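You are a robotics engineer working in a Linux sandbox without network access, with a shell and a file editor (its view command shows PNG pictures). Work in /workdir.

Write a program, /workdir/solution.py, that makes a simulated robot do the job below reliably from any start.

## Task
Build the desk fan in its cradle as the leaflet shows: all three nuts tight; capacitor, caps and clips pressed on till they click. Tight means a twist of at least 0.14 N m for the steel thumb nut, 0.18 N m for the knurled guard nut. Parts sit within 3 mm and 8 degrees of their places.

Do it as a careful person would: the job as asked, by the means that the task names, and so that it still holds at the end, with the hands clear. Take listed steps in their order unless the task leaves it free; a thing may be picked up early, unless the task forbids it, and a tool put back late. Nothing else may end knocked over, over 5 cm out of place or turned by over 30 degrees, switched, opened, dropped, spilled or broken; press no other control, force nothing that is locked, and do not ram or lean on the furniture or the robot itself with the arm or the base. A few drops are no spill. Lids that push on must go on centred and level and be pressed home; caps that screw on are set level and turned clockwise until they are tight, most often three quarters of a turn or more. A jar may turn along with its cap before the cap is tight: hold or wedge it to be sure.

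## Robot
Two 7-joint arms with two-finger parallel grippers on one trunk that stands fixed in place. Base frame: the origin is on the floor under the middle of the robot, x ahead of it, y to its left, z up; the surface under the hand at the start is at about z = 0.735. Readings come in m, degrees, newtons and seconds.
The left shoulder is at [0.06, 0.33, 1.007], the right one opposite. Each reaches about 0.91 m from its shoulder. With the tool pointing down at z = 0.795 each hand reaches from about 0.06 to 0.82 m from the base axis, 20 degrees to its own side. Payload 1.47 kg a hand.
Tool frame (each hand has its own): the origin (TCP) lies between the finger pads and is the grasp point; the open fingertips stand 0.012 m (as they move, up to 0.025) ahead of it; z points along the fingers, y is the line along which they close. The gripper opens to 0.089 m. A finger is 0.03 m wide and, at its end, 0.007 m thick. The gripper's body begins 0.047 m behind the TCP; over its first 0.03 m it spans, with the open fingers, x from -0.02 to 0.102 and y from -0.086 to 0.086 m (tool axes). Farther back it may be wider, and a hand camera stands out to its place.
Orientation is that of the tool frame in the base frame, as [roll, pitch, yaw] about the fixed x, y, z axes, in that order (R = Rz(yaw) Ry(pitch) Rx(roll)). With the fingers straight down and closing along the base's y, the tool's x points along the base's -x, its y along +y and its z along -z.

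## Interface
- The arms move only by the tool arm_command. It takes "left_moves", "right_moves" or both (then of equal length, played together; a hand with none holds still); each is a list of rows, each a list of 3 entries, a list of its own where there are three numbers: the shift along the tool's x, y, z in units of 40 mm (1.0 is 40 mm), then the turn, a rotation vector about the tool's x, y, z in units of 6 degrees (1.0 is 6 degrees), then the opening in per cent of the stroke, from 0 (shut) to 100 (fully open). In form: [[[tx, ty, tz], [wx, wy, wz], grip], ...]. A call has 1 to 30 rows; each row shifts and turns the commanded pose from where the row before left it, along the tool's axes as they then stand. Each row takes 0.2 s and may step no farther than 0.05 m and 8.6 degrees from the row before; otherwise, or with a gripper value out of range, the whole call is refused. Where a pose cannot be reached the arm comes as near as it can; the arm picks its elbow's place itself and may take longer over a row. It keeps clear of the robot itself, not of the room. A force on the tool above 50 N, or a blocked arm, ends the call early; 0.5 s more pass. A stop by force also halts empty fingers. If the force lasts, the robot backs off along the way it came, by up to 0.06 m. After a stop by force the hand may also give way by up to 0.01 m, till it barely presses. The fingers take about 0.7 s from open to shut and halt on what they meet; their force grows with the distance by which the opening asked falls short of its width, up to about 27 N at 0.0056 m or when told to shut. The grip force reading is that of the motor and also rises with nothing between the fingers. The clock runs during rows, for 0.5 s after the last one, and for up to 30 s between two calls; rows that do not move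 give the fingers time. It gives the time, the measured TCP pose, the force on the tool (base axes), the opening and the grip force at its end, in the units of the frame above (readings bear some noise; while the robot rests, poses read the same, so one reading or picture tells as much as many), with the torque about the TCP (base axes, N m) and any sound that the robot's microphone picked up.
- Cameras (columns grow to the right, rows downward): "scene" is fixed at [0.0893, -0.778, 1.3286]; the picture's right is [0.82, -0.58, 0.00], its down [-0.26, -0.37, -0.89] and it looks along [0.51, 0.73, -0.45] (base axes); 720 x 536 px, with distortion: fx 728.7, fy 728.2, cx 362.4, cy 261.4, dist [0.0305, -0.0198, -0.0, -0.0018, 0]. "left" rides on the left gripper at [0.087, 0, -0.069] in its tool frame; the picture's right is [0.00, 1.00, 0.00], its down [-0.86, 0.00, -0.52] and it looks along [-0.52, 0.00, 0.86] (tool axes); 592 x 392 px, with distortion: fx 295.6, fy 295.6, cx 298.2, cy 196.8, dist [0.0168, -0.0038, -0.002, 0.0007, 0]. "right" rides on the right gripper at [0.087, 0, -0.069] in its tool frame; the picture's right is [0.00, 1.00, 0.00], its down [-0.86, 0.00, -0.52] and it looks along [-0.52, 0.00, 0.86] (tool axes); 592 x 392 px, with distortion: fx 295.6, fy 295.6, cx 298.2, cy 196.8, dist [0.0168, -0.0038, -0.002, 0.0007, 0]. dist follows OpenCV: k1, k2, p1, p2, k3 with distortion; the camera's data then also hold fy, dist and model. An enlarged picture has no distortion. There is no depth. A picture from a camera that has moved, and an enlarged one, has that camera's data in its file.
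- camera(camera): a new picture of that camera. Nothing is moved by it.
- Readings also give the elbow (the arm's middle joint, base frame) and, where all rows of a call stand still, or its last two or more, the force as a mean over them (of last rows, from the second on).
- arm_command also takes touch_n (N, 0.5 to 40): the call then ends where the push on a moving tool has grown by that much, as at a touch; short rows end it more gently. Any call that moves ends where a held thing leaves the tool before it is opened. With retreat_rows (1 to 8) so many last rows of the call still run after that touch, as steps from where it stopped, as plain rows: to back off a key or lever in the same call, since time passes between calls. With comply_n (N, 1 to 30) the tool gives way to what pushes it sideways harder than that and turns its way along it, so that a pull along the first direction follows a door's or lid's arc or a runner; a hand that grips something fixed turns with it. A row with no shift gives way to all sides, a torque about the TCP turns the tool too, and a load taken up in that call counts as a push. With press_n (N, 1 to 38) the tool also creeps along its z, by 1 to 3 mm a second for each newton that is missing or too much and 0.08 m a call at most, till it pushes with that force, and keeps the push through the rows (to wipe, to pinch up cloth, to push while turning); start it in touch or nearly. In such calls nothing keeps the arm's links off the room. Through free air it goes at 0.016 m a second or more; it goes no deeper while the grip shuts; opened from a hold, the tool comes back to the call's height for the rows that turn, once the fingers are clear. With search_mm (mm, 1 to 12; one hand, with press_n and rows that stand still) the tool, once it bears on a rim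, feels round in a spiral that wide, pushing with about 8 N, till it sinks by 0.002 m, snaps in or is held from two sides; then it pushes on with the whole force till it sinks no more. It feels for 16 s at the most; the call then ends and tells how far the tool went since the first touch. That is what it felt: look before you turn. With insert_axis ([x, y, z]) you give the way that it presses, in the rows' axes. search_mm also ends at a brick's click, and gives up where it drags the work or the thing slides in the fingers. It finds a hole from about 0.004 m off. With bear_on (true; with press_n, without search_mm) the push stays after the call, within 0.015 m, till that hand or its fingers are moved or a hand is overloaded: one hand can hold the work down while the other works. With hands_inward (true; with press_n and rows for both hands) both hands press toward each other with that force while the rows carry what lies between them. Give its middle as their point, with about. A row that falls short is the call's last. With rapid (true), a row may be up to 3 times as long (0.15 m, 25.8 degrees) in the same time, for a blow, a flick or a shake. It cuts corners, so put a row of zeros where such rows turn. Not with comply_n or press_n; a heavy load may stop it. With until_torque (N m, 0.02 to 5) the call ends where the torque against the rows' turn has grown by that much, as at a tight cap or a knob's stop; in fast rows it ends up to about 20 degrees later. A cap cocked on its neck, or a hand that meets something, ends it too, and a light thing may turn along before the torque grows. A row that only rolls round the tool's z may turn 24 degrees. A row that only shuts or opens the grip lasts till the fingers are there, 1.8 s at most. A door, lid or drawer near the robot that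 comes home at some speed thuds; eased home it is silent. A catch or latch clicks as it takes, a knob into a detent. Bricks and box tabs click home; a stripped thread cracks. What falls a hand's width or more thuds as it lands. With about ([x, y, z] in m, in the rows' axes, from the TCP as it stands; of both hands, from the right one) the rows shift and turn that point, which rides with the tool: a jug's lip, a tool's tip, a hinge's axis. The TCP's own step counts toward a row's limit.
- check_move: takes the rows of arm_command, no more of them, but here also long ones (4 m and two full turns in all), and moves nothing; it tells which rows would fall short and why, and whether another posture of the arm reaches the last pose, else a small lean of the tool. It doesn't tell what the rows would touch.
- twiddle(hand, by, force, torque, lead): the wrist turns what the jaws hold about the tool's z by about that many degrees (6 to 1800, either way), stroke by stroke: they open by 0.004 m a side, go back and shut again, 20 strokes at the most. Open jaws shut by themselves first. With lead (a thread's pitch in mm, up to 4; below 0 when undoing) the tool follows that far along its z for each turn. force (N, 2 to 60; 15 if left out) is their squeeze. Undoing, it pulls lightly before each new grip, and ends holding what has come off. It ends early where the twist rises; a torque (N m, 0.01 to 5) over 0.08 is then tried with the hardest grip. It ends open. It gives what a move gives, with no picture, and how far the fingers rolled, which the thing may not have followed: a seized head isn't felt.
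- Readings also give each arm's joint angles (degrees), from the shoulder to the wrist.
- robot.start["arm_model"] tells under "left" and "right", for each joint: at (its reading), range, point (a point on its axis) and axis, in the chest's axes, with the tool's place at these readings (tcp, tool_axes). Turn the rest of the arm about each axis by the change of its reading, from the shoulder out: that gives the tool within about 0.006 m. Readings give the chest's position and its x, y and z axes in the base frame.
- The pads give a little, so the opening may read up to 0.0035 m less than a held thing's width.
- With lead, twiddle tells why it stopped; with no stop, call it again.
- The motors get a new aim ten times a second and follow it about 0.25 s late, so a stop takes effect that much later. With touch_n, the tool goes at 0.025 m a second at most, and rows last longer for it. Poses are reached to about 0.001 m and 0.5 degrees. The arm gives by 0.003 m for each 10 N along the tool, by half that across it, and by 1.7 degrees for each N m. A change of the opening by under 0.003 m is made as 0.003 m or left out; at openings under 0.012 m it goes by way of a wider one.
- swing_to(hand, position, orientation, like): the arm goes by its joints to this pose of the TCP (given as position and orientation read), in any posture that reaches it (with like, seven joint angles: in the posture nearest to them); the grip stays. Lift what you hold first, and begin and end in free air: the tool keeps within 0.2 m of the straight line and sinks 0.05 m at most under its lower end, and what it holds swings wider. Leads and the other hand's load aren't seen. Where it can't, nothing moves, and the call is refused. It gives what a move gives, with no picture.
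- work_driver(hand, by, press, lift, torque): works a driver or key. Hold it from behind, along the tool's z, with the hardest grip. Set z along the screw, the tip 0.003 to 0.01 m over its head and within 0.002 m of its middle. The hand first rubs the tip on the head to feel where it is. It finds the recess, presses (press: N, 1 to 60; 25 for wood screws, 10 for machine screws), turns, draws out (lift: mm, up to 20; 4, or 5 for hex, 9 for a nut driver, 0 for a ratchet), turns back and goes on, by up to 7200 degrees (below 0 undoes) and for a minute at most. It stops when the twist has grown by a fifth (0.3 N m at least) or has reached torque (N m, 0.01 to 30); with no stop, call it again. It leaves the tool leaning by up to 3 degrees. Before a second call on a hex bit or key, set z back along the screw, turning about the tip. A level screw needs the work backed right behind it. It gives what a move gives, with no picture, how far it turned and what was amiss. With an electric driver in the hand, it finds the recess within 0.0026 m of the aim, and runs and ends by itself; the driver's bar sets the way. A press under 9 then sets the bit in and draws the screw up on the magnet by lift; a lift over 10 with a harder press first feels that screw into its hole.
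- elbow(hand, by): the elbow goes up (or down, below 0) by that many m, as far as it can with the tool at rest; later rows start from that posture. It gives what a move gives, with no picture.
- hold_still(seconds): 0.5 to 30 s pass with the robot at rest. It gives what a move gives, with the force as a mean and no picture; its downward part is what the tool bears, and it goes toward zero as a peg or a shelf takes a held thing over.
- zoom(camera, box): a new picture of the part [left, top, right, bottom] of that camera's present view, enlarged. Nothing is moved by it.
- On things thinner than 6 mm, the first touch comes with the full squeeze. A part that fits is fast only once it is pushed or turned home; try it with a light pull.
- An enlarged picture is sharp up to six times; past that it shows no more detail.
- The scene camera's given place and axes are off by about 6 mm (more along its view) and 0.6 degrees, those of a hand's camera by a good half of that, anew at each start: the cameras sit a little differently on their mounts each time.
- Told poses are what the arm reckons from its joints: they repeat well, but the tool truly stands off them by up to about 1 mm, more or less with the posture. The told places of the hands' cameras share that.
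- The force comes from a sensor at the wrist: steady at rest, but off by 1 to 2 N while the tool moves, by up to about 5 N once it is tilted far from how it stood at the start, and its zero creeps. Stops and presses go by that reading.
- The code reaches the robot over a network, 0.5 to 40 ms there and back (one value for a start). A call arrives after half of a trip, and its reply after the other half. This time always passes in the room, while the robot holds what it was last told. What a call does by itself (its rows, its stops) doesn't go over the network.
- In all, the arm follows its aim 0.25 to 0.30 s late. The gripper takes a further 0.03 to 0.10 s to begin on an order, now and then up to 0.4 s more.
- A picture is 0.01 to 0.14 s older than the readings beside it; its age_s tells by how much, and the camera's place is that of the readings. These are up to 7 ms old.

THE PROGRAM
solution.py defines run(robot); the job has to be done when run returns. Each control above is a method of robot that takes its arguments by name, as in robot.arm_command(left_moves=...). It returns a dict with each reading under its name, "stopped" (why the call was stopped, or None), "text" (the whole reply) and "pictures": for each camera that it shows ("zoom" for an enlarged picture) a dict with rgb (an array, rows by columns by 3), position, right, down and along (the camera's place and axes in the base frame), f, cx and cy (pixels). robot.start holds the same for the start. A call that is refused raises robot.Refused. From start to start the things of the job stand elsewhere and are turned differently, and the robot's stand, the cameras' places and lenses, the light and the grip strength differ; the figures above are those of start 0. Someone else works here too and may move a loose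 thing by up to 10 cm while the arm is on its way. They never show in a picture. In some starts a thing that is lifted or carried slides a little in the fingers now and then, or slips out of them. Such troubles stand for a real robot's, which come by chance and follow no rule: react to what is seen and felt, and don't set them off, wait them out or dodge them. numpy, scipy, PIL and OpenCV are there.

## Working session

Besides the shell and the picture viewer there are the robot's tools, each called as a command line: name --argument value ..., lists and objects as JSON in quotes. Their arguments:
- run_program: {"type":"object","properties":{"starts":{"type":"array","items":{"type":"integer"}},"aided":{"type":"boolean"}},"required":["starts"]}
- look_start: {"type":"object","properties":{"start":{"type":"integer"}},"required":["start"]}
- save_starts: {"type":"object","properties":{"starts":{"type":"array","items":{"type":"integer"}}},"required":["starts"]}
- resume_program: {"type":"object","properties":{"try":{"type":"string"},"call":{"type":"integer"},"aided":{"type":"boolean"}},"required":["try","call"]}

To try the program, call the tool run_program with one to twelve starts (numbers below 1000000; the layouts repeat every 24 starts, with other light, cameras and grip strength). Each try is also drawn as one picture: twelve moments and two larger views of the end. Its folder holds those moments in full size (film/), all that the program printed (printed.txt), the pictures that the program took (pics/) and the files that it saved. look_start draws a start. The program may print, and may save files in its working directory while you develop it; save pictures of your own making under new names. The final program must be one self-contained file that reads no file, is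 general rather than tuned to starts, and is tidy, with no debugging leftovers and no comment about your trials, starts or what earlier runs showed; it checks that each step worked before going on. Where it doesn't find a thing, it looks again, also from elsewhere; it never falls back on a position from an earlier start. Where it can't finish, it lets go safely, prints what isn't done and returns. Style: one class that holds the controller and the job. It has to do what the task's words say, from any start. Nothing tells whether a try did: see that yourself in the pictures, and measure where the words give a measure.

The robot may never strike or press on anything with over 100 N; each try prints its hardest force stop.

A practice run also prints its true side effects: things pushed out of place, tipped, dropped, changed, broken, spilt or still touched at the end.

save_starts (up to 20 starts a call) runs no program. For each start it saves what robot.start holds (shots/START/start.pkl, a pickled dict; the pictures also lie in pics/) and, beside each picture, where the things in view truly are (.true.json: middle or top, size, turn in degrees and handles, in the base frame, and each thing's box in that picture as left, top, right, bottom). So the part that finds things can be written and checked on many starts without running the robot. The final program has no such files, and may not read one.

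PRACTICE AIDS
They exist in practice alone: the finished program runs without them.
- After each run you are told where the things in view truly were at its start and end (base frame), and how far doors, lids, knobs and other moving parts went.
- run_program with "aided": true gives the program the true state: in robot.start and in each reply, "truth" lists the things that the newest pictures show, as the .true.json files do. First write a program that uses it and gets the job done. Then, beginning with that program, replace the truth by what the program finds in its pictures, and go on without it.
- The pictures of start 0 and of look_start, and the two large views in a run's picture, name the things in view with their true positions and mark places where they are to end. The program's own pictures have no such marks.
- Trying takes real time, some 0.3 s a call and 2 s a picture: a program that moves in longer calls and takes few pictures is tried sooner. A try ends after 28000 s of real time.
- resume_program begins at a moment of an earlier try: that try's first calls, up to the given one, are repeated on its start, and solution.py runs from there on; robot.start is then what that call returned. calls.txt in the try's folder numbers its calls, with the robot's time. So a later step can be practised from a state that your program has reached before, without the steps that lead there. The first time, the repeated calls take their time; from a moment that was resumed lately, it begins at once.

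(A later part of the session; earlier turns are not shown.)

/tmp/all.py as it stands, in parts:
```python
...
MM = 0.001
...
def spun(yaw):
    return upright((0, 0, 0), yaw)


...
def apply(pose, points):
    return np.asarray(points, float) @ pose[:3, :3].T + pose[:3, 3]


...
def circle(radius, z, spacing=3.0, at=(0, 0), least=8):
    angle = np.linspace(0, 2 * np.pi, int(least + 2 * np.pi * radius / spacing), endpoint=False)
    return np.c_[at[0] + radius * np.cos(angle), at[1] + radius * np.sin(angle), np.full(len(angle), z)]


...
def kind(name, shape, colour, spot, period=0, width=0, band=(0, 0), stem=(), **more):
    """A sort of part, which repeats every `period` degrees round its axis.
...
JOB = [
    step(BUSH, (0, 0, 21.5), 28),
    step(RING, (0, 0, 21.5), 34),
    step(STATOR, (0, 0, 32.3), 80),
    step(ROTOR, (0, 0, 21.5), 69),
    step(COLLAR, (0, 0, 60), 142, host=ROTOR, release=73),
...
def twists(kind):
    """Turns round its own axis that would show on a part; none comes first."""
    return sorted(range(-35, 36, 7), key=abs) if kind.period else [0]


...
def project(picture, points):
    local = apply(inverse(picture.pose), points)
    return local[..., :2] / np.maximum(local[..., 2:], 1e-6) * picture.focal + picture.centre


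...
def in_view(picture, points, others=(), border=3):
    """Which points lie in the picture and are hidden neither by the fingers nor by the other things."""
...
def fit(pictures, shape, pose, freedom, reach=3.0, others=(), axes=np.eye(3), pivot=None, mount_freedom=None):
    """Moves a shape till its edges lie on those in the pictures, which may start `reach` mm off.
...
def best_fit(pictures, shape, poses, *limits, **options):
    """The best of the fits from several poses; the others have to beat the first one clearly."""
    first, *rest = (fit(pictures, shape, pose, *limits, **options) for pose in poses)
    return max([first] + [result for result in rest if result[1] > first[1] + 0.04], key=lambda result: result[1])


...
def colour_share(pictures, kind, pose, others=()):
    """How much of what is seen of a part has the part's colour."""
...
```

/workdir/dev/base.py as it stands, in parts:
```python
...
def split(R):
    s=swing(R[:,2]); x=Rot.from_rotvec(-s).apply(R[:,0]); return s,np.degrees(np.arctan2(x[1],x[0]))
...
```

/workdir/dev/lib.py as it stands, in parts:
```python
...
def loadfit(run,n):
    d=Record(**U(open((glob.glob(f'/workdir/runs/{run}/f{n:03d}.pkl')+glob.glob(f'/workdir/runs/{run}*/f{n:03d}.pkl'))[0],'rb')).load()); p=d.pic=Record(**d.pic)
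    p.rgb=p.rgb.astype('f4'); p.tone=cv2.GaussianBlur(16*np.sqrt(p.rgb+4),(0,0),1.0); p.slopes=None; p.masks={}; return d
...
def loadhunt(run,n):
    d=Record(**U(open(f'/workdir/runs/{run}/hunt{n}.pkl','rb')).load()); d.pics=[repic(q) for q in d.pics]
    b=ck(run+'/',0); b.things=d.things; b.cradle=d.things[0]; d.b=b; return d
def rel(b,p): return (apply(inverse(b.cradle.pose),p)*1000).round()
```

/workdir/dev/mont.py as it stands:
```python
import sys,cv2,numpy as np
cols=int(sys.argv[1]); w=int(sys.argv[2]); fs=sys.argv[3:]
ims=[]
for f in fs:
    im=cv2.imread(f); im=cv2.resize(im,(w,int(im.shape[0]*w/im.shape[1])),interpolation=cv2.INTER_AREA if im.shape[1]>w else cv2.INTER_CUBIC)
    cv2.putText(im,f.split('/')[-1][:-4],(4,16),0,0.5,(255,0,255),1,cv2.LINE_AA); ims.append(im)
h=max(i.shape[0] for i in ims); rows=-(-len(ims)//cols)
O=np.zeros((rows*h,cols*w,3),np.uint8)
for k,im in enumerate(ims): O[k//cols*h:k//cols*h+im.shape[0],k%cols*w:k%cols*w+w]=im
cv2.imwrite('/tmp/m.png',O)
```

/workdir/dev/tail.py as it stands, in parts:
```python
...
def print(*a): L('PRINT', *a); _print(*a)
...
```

View /workdir/runs/030_start47/film.png

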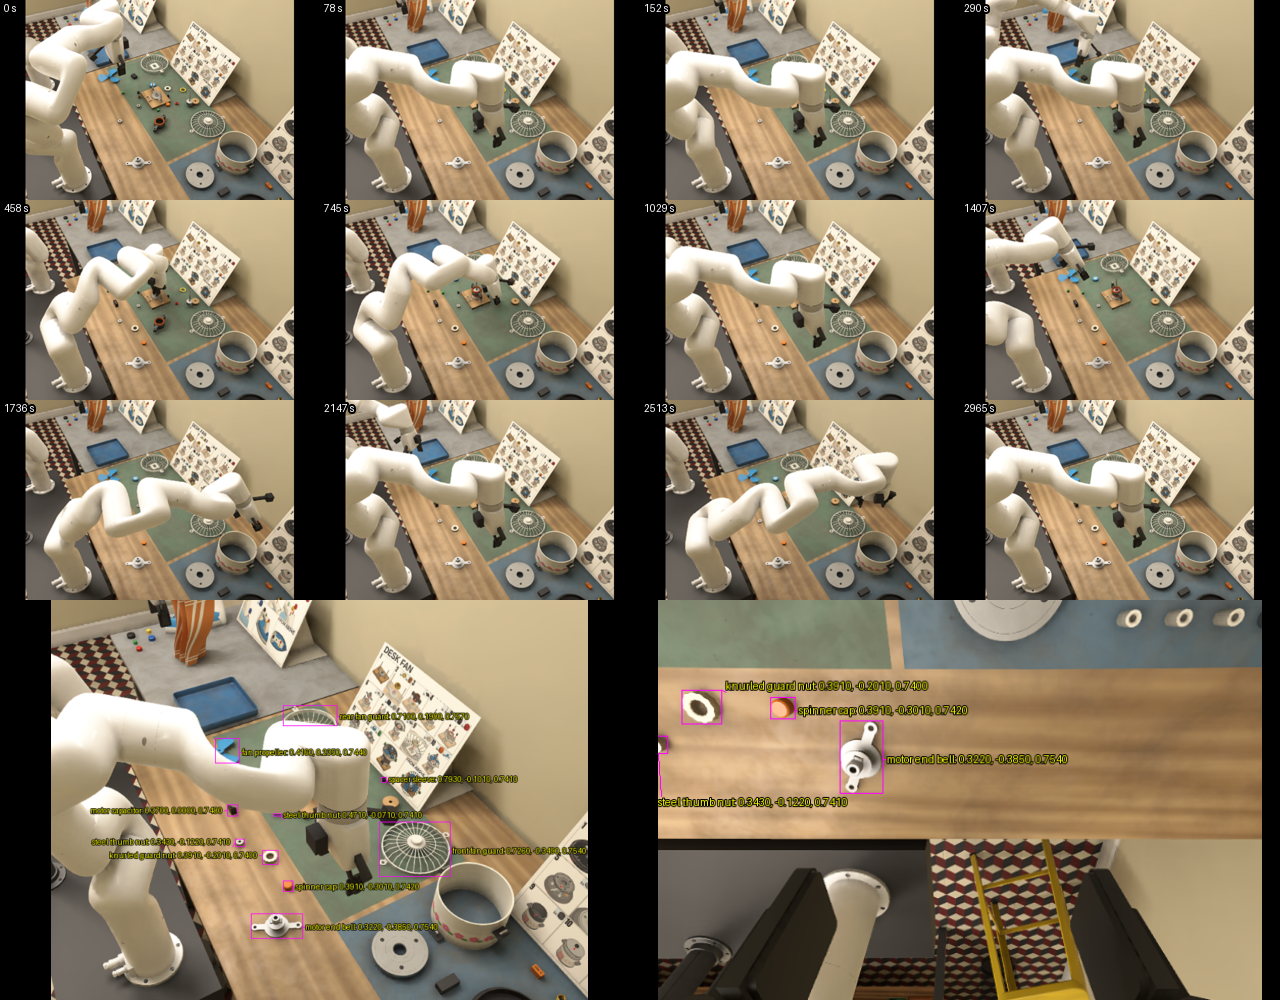

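```bash
cd /workdir; grep -n "STEP 18" -A52 runs/030_start53/log.txt | grep -v "missing" | sed 's/ F \[/ F[/; s/  */ /g' | cut -c1-215; grep -n -B8 -A3 "sleeve has slipped" runs/030_start47/log.txt | sed 's/  */ /g' | cut -c1-200;  grep "hunt[5-9] \|hunt1[0-5] " runs/030_start47/log.txt | cut -c1-150
```

```text
749:STEP 18 badge cap clock 1457.90 real 2159
750- take badge cap [ 612.5 -169.7 742. ] ('right', 8.3, 24, -4, 2.5, 'open', 48, 'az', -60, -45)
751- #740 arm_c r 8 t 1461.20 [ 616.5 -175.5 911.6] F[0.0, 0.5, 0.6] T -0.02 az -60 j3 -10 w 68.40 0.00 
752- #741 arm_c r 7 {'touch_n': 10} t 1465.40 [ 616.4 -176.7 819.7] F[0.0, 0.6, 1.1] T 0.00 az -60 j3 -9 w 68.40 0.10 
753- fit125 take badge cap sup 0.55 col 1.00 d [-1.9 0.2 0.5] [0. 0. 0.] at [-113.2 -20.3 0.4] slant 0.00
754- #743 arm_c r 4 {'touch_n': 10} t 1467.50 [ 614.9 -176.4 783.8] F[-0.1, 0.4, 0.7] T -0.02 az -60 j3 -8 w 48.40 0.10 
755- #744 arm_c r 4 {'touch_n': 6} t 1468.80 [ 614.8 -175.4 765.2] F[0.1, 0.8, 0.7] T 0.01 az -60 j3 -8 w 48.40 0.00 
756- fit126 take badge cap sup 0.57 col 0.75 d [0.5 0.3 0.4] [0. 0. 0.] at [-112.9 -20.8 0.8] slant 0.00
757- #746 arm_c r 1 t 1470.50 [ 614.8 -175.4 765.4] F[-0.1, 0.7, 0.8] T -0.01 az -60 j3 -8 w 38.00 27.50 
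758- #747 arm_c r 4 t 1471.80 [ 614.6 -176.7 785.2] F[-0.2, 0.7, 0.7] T -0.03 az -60 j3 -8 w 38.00 27.90 
759- fit127 weigh_up badge cap sup 0.59 col 0.79 d [-0.2 0.3 -0.1] [ 0.1 -0.1 -0.1] at [-114.3 -20.3 21. ] slant 0.24
760- #749 arm_c r 15 t 1475.40 [594.4 -61.9 948.7] F[0.3, 0.4, 0.9] T 0.00 az -45 j3 -4 w 38.00 27.70 
761- #750 arm_c r 1 {'touch_n': 10} t 1476.20 [594.9 -62.1 944. ] F[0.1, 0.7, 1.2] T 0.00 az -45 j3 -4 w 38.00 28.00 
762- fit128 weigh_up badge cap sup 0.16 col 0.62 d [-0.5 -0.1 -1. ] [ 0. -2.7 -0. ] at [ -0.1 0.6 180.5] slant 2.58
763- SLID badge cap True 0.38 [-2.6 -0.4 -6. 1. 17.1 -4.7] 2s
764- fit129 sight front guard sup 0.25 col 0.36 d [ 0.2 -0.3 1.5] [ 0. 0. -0.7] at [ -0.3 -0.2 126.8] slant 0.00
765- #753 arm_c r 4 t 1479.20 [600.8 -67.6 936.2] F[1.2, -0.9, 8.3] T -0.03 az -51 j3 0 w 38.00 28.10 
766- #754 arm_c r 4 {'touch_n': 5} t 1480.40 [600.9 -67.4 936.5] F[0.2, 0.4, 1.9] T -0.03 az -51 j3 0 w 38.00 28.20 stopped in row 4 (right hand): TOUCH 
767- #755 arm_c r 2 {'press_n': 8, 'search_mm': 3} t 1491.80 [597.5 -61.1 924.1] F[-0.4, 0.2, 2.7] T -0.05 az -51 j3 2 w 38.00 27.30 stopped in row 2 (right hand): SANK {'the right tool went since the first touch': 
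768- #756 arm_c r 3 t 1492.90 [598.3 -61.2 932.9] F[-0.3, 0.2, 0.9] T -0.04 az -51 j3 2 w 38.00 27.90 
769- #757 arm_c r 2 t 1493.80 [601.1 -67.4 947.8] F[0.0, 0.7, 1.2] T 0.00 az -51 j3 2 w 38.00 27.40 
770- #758 arm_c r 1 {'touch_n': 10} t 1495.00 [600. -65.9 934. ] F[0.1, 0.9, 3.1] T -0.06 az -51 j3 2 w 38.00 27.60 
771- fit130 weigh_up badge cap sup 0.22 col 0.62 d [0.3 0. 0.3] [ 0. 0.6 -0. ] at [ 0.5 1. 179.4] slant 2.10
772- SLID badge cap True 0.48 [ 7.1 0.5 1.6 -0.2 23.7 3.3] 2s
773- fit131 sight front guard sup 0.24 col 0.72 d [ 0.1 0.4 -0.3] [ 0. -0. -0.] at [ 0.4 -0.1 125. ] slant 0.00
774- #761 arm_c r 4 t 1498.10 [602.4 -70.9 929. ] F[0.0, 0.4, 1.2] T 0.00 az -49 j3 13 w 38.00 28.10 
775- #762 arm_c r 4 {'touch_n': 5} t 1499.50 [603.7 -70.8 923.7] F[-0.4, 0.6, 1.4] T -0.04 az -48 j3 22 w 38.00 27.60 
776- #763 arm_c r 5 {'touch_n': 6} t 1501.20 [603. -70.1 915. ] F[-1.1, 0.5, 2.3] T -0.06 az -47 j3 20 w 38.00 27.90 stopped in row 5 (right hand): TOUCH 
777- #764 arm_c r 2 {'press_n': 8, 'search_mm': 3} t 1518.30 [600.6 -69.3 914.8] F[-0.5, -2.3, 9.4] T -0.03 az -46 j3 20 w 38.00 28.20 {'the right tool went since the first touch': [-0.0024, 0.0008, -0.0001]}
778- #765 arm_c r 4 t 1519.70 [600.2 -67.8 929.1] F[-0.5, 0.3, 1.4] T -0.08 az -46 j3 21 w 38.00 28.10 
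779- #766 arm_c r 2 t 1520.60 [603.3 -69. 937.8] F[0.0, 0.5, 1.2] T 0.01 az -46 j3 21 w 38.00 28.20 
780- #767 arm_c r 1 {'touch_n': 10} t 1521.50 [602.9 -69.2 929.5] F[-0.3, 0.4, 1.5] T -0.05 az -46 j3 20 w 38.00 27.70 
781- #768 arm_c r 2 t 1522.50 [587.4 -71.8 977.7] F[-0.1, 0.2, 1.1] T -0.05 az -46 j3 21 w 38.00 27.90 
782- #769 swing r 0 t 1523.70 [589. -72.5 982.1] F[-0.4, 0.6, 1.5] T -0.04 az -48 j3 0 w 38.00 27.80 
783- #770 arm_c r 4 {'touch_n': 10} t 1526.30 [603.5 -70.6 933.7] F[0.0, 0.4, 1.3] T -0.01 az -48 j3 2 w 38.00 28.30 
784- fit132 weigh_up badge cap sup 0.55 col 0.54 d [ 0.2 -0.1 0.1] [-0.1 1.2 0.3] at [ -0.5 -0.1 178.3] slant 1.01
785- fit133 sight front guard sup 0.41 col 0.76 d [-0.2 -0.8 2.4] [0. 0. 0.] at [ -0.8 0.2 127.7] slant 0.00
786- #773 arm_c r 1 t 1527.20 [604.3 -71.6 931.5] F[-0.2, 0.0, 1.3] T -0.07 az -47 j3 2 w 38.00 28.30 
787- #774 arm_c r 4 {'touch_n': 5} t 1528.50 [603.9 -71.7 924.2] F[-0.4, 0.5, 1.3] T -0.04 az -47 j3 2 w 38.00 28.20 
788- #775 arm_c r 5 {'touch_n': 6} t 1529.80 [603.6 -71.7 922.2] F[-0.5, 0.7, 1.1] T -0.03 az -47 j3 2 w 38.00 27.60 stopped in row 4 (right hand): TOUCH 
789- #776 arm_c r 2 {'press_n': 8, 'search_mm': 3} t 1532.90 [603.4 -71. 914.7] F[-0.4, 0.8, 2.6] T -0.04 az -46 j3 2 w 38.00 27.80 stopped in row 2 (right hand): SANK {'the right tool went since the first touch': [
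790- #777 arm_c r 4 t 1534.20 [603.7 -71.3 934. ] F[-0.6, 0.2, 1.6] T -0.10 az -46 j3 3 w 38.00 27.60 
791-PRINT Setback: the badge cap would not go home.
792- #778 arm_c r 5 t 1535.90 [602.2 -71.5 983.4] F[-0.3, 0.2, 1.2] T -0.06 az -46 j3 8 w 38.00 27.90 
793- #779 arm_c r 18 t 1540.10 [383.3 24.3 963.3] F[-0.4, 0.3, 0.8] T -0.06 az -45 j3 10 w 38.00 27.80 
794- #780 arm_c r 13 {'touch_n': 10} t 1546.20 [383.7 26.5 836.3] F[-0.6, 0.7, 2.2] T -0.03 az -44 j3 8 w 38.00 28.00 stopped in row 10 (right hand): TOUCH 
795-PRINT Setback: the right hand did not get where it was sent.
796- #781 arm_c r 5 t 1547.80 [383.4 25. 885.1] F[-0.4, 0.0, 1.3] T -0.09 az -46 j3 8 w 38.00 28.10 
797- #782 arm_c r 10 t 1550.40 [403.4 64.5 964.7] F[-0.5, 0.5, 1.6] T -0.05 az -45 j3 10 w 38.00 28.40 
798- #783 arm_c r 14 {'touch_n': 10} t 1555.60 [403.6 65.6 857.6] F[0.4, 0.8, 3.2] T 0.01 az -45 j3 10 w 38.00 27.40 stopped in row 9 (right hand): TOUCH 
799-PRINT Setback: the right hand did not get where it was sent.
800- #784 arm_c r 5 t 1557.20 [402.4 64.4 906.5] F[0.0, 0.1, 1.4] T -0.05 az -45 j3 11 w 38.00 27.20 
801- #785 arm_c r 10 t 1559.80 [423.1 83.4 968. ] F[-0.2, 0.1, 1.0] T -0.07 az -44 j3 12 w 38.00 27.90 
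390- fit75 take spacer sleeve sup 0.59 col 1.00 d [-1.1 0.4 0.1] [ 0. -0. -0.] at [-23.8 -57.5 0.1] slant 0.00
391- #386 arm_c r 4 {'touch_n': 10} t 799.30 [656.2 -80.6 778.8] F [-0.3, -0.1, 0.2] T -0.03 az 0 j3 -10 w 22.70 0.10 
392- #387 arm_c r 4 {'touch_n': 6} t 800.60 [655.8 -81.7 761.9] F [0.3, -0.1, -0.1] T -0.02 az 0 j3 -10 w 22.70 0.10 
393- fit76 take spacer sleeve sup 0.54 col 1.00 d [-0.6 0. 0.1] [ 0. -0. -0.] at [-23.7 -56.9 0.1] slant 0.00
394- #389 arm_c r 1 t 801.60 [655.9 -81.2 761.6] F [-0.2, -0.1, 0.5] T -0.02 az 0 j3 -10 w 11.90 28.10 
395- #390 arm_c r 4 t 803.00 [656.6 -82. 782.2] F [-0.4, -0.3, -0.1] T -0.03 az 0 j3 -10 w 11.90 28.00 
396- fit77 weigh_up spacer sleeve sup 0.60 col 1.00 d [-0. -0.1 -0.1] [0. 0.2 0. ] at [-24.6 -57.9 20.4] slant 0.26
397- #392 arm_c r 10 t 804.70 [634. -92.4 860.8] F [-0.7, -0.6, -0.4] T -0.03 az -16 j3 -16 w 0.00 22.80 stopped in row 6 (right hand): the held thing left the tool {'heard': 'thud'}
398:PRINT Setback: the spacer sleeve has slipped out of the fingers.
399- #393 arm_c r 5 t 806.40 [633.7 -92.5 910.8] F [0.0, -0.3, 0.0] T -0.03 az -16 j3 -16 w 0.00 22.70 
400- #394 arm_c r 2 t 807.40 [633.2 -92.6 950.5] F [0.0, 0.1, -0.1] T -0.04 az -16 j3 -17 w 0.00 22.40 
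401- #395 swing r 0 t 808.50 [633.6 -92.9 950.4] F [0.0, -0.3, 0.1] T -0.04 az -16 j3 0 w 0.00 22.50 
  hunt5 spacer sleeve 5 8s 0.25 [-50.   0.  67.] s7; 0.20 [-65. -44.  22.] s90; 0.19 [-74.  42.  21.] s77
  hunt6 spacer sleeve 5 3s -0.06 [390.  83.  -2.] s76
  hunt7 spacer sleeve 5 4s -0.07 [390.  98.  -2.] s75
  hunt8 spacer sleeve 5 3s 0.27 [-40.  -8.  32.] s59; 0.16 [-50.  -1.  68.] s4; 0.10 [-37.   3.  22.] s90
  hunt9 spacer sleeve 16 3s 0.32 [269. 177.   9.] s106; 0.25 [-424. -131.    7.] s61; 0.24 [-48.  -1.  69.] s2
  hunt10 spacer sleeve 5 4s 0.15 [272. 174.  16.] s52
  hunt11 spacer sleeve 5 3s 0.15 [-425. -113.    6.] s90; 0.13 [-425. -116.   19.] s88
  hunt12 spacer sleeve 16 4s 0.29 [ 229. -253.    6.] s90; 0.27 [-403.  148.    5.] s100; 0.26 [-402. -217.    6.] s90
  hunt13 spacer sleeve 3 2s 0.20 [ 229. -266.    6.] s90; 0.16 [ 227. -261.   18.] s85
  hunt14 spacer sleeve 5 3s 0.11 [-403.  150.    6.] s90
  hunt15 spacer sleeve 3 2s 0.15 [-404. -214.    6.] s90
```

```bash
cd /workdir; cat > /tmp/t1.py <<'E'
exec(open('/workdir/dev/lib.py').read())
import re,collections
true=collections.defaultdict(list); false=collections.defaultdict(list)
for f in sorted(glob.glob('/workdir/runs/02[6-8]*/log.txt')+glob.glob('/workdir/runs/030*/log.txt')):
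    run=f.split('/')[-2]; prev=None; step=0
    for l in open(f):
        if l.startswith('STEP'): step=int(l.split()[1])
        m=re.match(r'  fit(\d+) (?:fit_part|_fp) (.*) sup (\S+) col (\S+)',l)
        if not m: continue
        d=loadfit(run,int(m[1])); kind=d.kind; true[step].append((float(m[3]),float(m[4])))
        if prev is not None and prev[0]==step-1:
            p=prev[1].pic
            if in_view(p,apply(d.pose,kind.shape.points)).mean()>0.6:
                pose,s=best_fit([p],kind.shape,[d.pose@spun(y) for y in twists(kind)],[0.6,0.6,3,2,2,2],3,d.others,pivot=d.pose[:3,3])
                false[step].append((s,colour_share([p],kind,pose,d.others)))
        prev=step,d
for s in sorted(true):
    k=JOB[s].kind; t=np.array(true[s]); F=np.array(false[s]).reshape(-1,2)
    st=lambda a:np.sort(a[:,0]/k.clarity+0.15*a[:,1])
    print(s,k.name,'true sup',np.sort(t[:,0])[[0,1,len(t)//2]],'stat',st(t)[[0,1,2,len(t)//2]],'| false',len(F),np.sort(F[:,0])[-2:],np.sort(F[:,1])[-2:],st(F)[-3:])
E
OMP_NUM_THREADS=1 timeout 570 python3 /tmp/t1.py
```

```text
0 bronze bush true sup [0.53 0.53 0.66] stat [0.68 0.68 0.73 0.81] | false 0 [] [] []
1 oil wick ring true sup [0.53 0.55 0.63] stat [0.68 0.7  0.7  0.78] | false 24 [0.24 0.25] [0. 0.] [0.23 0.24 0.25]
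2 stator true sup [0.44 0.46 0.5 ] stat [0.59 0.61 0.62 0.65] | false 17 [0.15 0.17] [0.27 0.36] [0.18 0.19 0.21]
3 rotor true sup [0.4  0.43 0.58] stat [0.76 0.81 0.86 1.04] | false 24 [0.19 0.2 ] [0.38 0.38] [0.33 0.33 0.35]
4 thrust collar true sup [0.56 0.58 0.66] stat [0.71 0.72 0.76 0.81] | false 24 [0.23 0.23] [0. 0.] [0.22 0.23 0.23]
5 spacer sleeve true sup [0.41 0.42 0.52] stat [0.55 0.57 0.6  0.67] | false 21 [0.23 0.26] [1. 1.] [0.33 0.36 0.38]
6 spacer sleeve true sup [0.38 0.44 0.49] stat [0.53 0.59 0.61 0.63] | false 0 [] [] []
7 end bell true sup [0.32 0.39 0.48] stat [0.47 0.54 0.57 0.63] | false 0 [] [] []
8 thumb nut true sup [0.45 0.45 0.51] stat [0.6  0.6  0.6  0.66] | false 22 [0.25 0.25] [1. 1.] [0.39 0.39 0.4 ]
9 thumb nut true sup [0.43 0.44 0.47] stat [0.58 0.59 0.6  0.62] | false 0 [] [] []
10 capacitor true sup [0.56 0.57 0.62] stat [0.71 0.72 0.72 0.77] | false 2 [0.16 0.17] [0.38 0.44] [0.22 0.23]
11 rear guard true sup [0.4  0.53 0.59] stat [0.48 0.59 0.6  0.64] | false 0 [] [] []
12 guard nut true sup [0.32 0.33 0.38] stat [0.51 0.51 0.52 0.57] | false 22 [0.2  0.21] [0.8 0.8] [0.33 0.34 0.34]
13 propeller true sup [0.44 0.45 0.49] stat [0.54 0.56 0.56 0.62] | false 21 [0.18 0.18] [0. 0.] [0.18 0.18 0.18]
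14 spinner cap true sup [0.44 0.46 0.52] stat [0.59 0.61 0.63 0.67] | false 21 [0.13 0.13] [0. 0.] [0.11 0.13 0.13]
15 front guard true sup [0.37 0.45 0.48] stat [0.46 0.49 0.51 0.54] | false 0 [] [] []
16 guard clip true sup [0.29 0.3  0.37] stat [0.51 0.52 0.55 0.61] | false 19 [0.28 0.28] [0. 0.] [0.33 0.34 0.35]
17 guard clip true sup [0.25 0.35 0.4 ] stat [0.46 0.59 0.6  0.65] | false 0 [] [] []
18 badge cap true sup [0.47 0.49 0.51] stat [0.59 0.63 0.64 0.65] | false 0 [] [] []
```

```bash
cd /workdir; cat > /tmp/t2.py <<'E'
exec(open('/workdir/dev/lib.py').read())
d=loadhunt('030_start47',9); b=d.b; pt=np.array([.793,-.101,.741]); i=0
for n in (5,9,12):
  for p in loadhunt('030_start47',n).pics:
    if in_view(p,pt[None],border=40)[0] and i<6:
        im=cv2.resize(p.rgb[:,:,::-1].astype('u1'),None,fx=3,fy=3,interpolation=cv2.INTER_CUBIC)
        for x in range(-215,216,5):
            for y,c in ((-203,(255,0,255)),(-213,(0,0,255))):
                u=project(p,apply(b.cradle.pose,(x*MM,y*MM,0))); cv2.circle(im,tuple(((u+.5)*3).astype(int)),2,c,-1)
        u=(project(p,pt)*3).astype(int); im=cv2.copyMakeBorder(im,400,400,400,400,0); cv2.imwrite(f'/tmp/l{i}.png',im[u[1]+200:u[1]+600,u[0]+150:u[0]+650]); i+=1
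print(i,rel(b,pt))
E
OMP_NUM_THREADS=1 python3 /tmp/t2.py;  python3 dev/mont.py 3 500 /tmp/l[0-5].png
```

```text
6 [ -45. -202.    6.]
```

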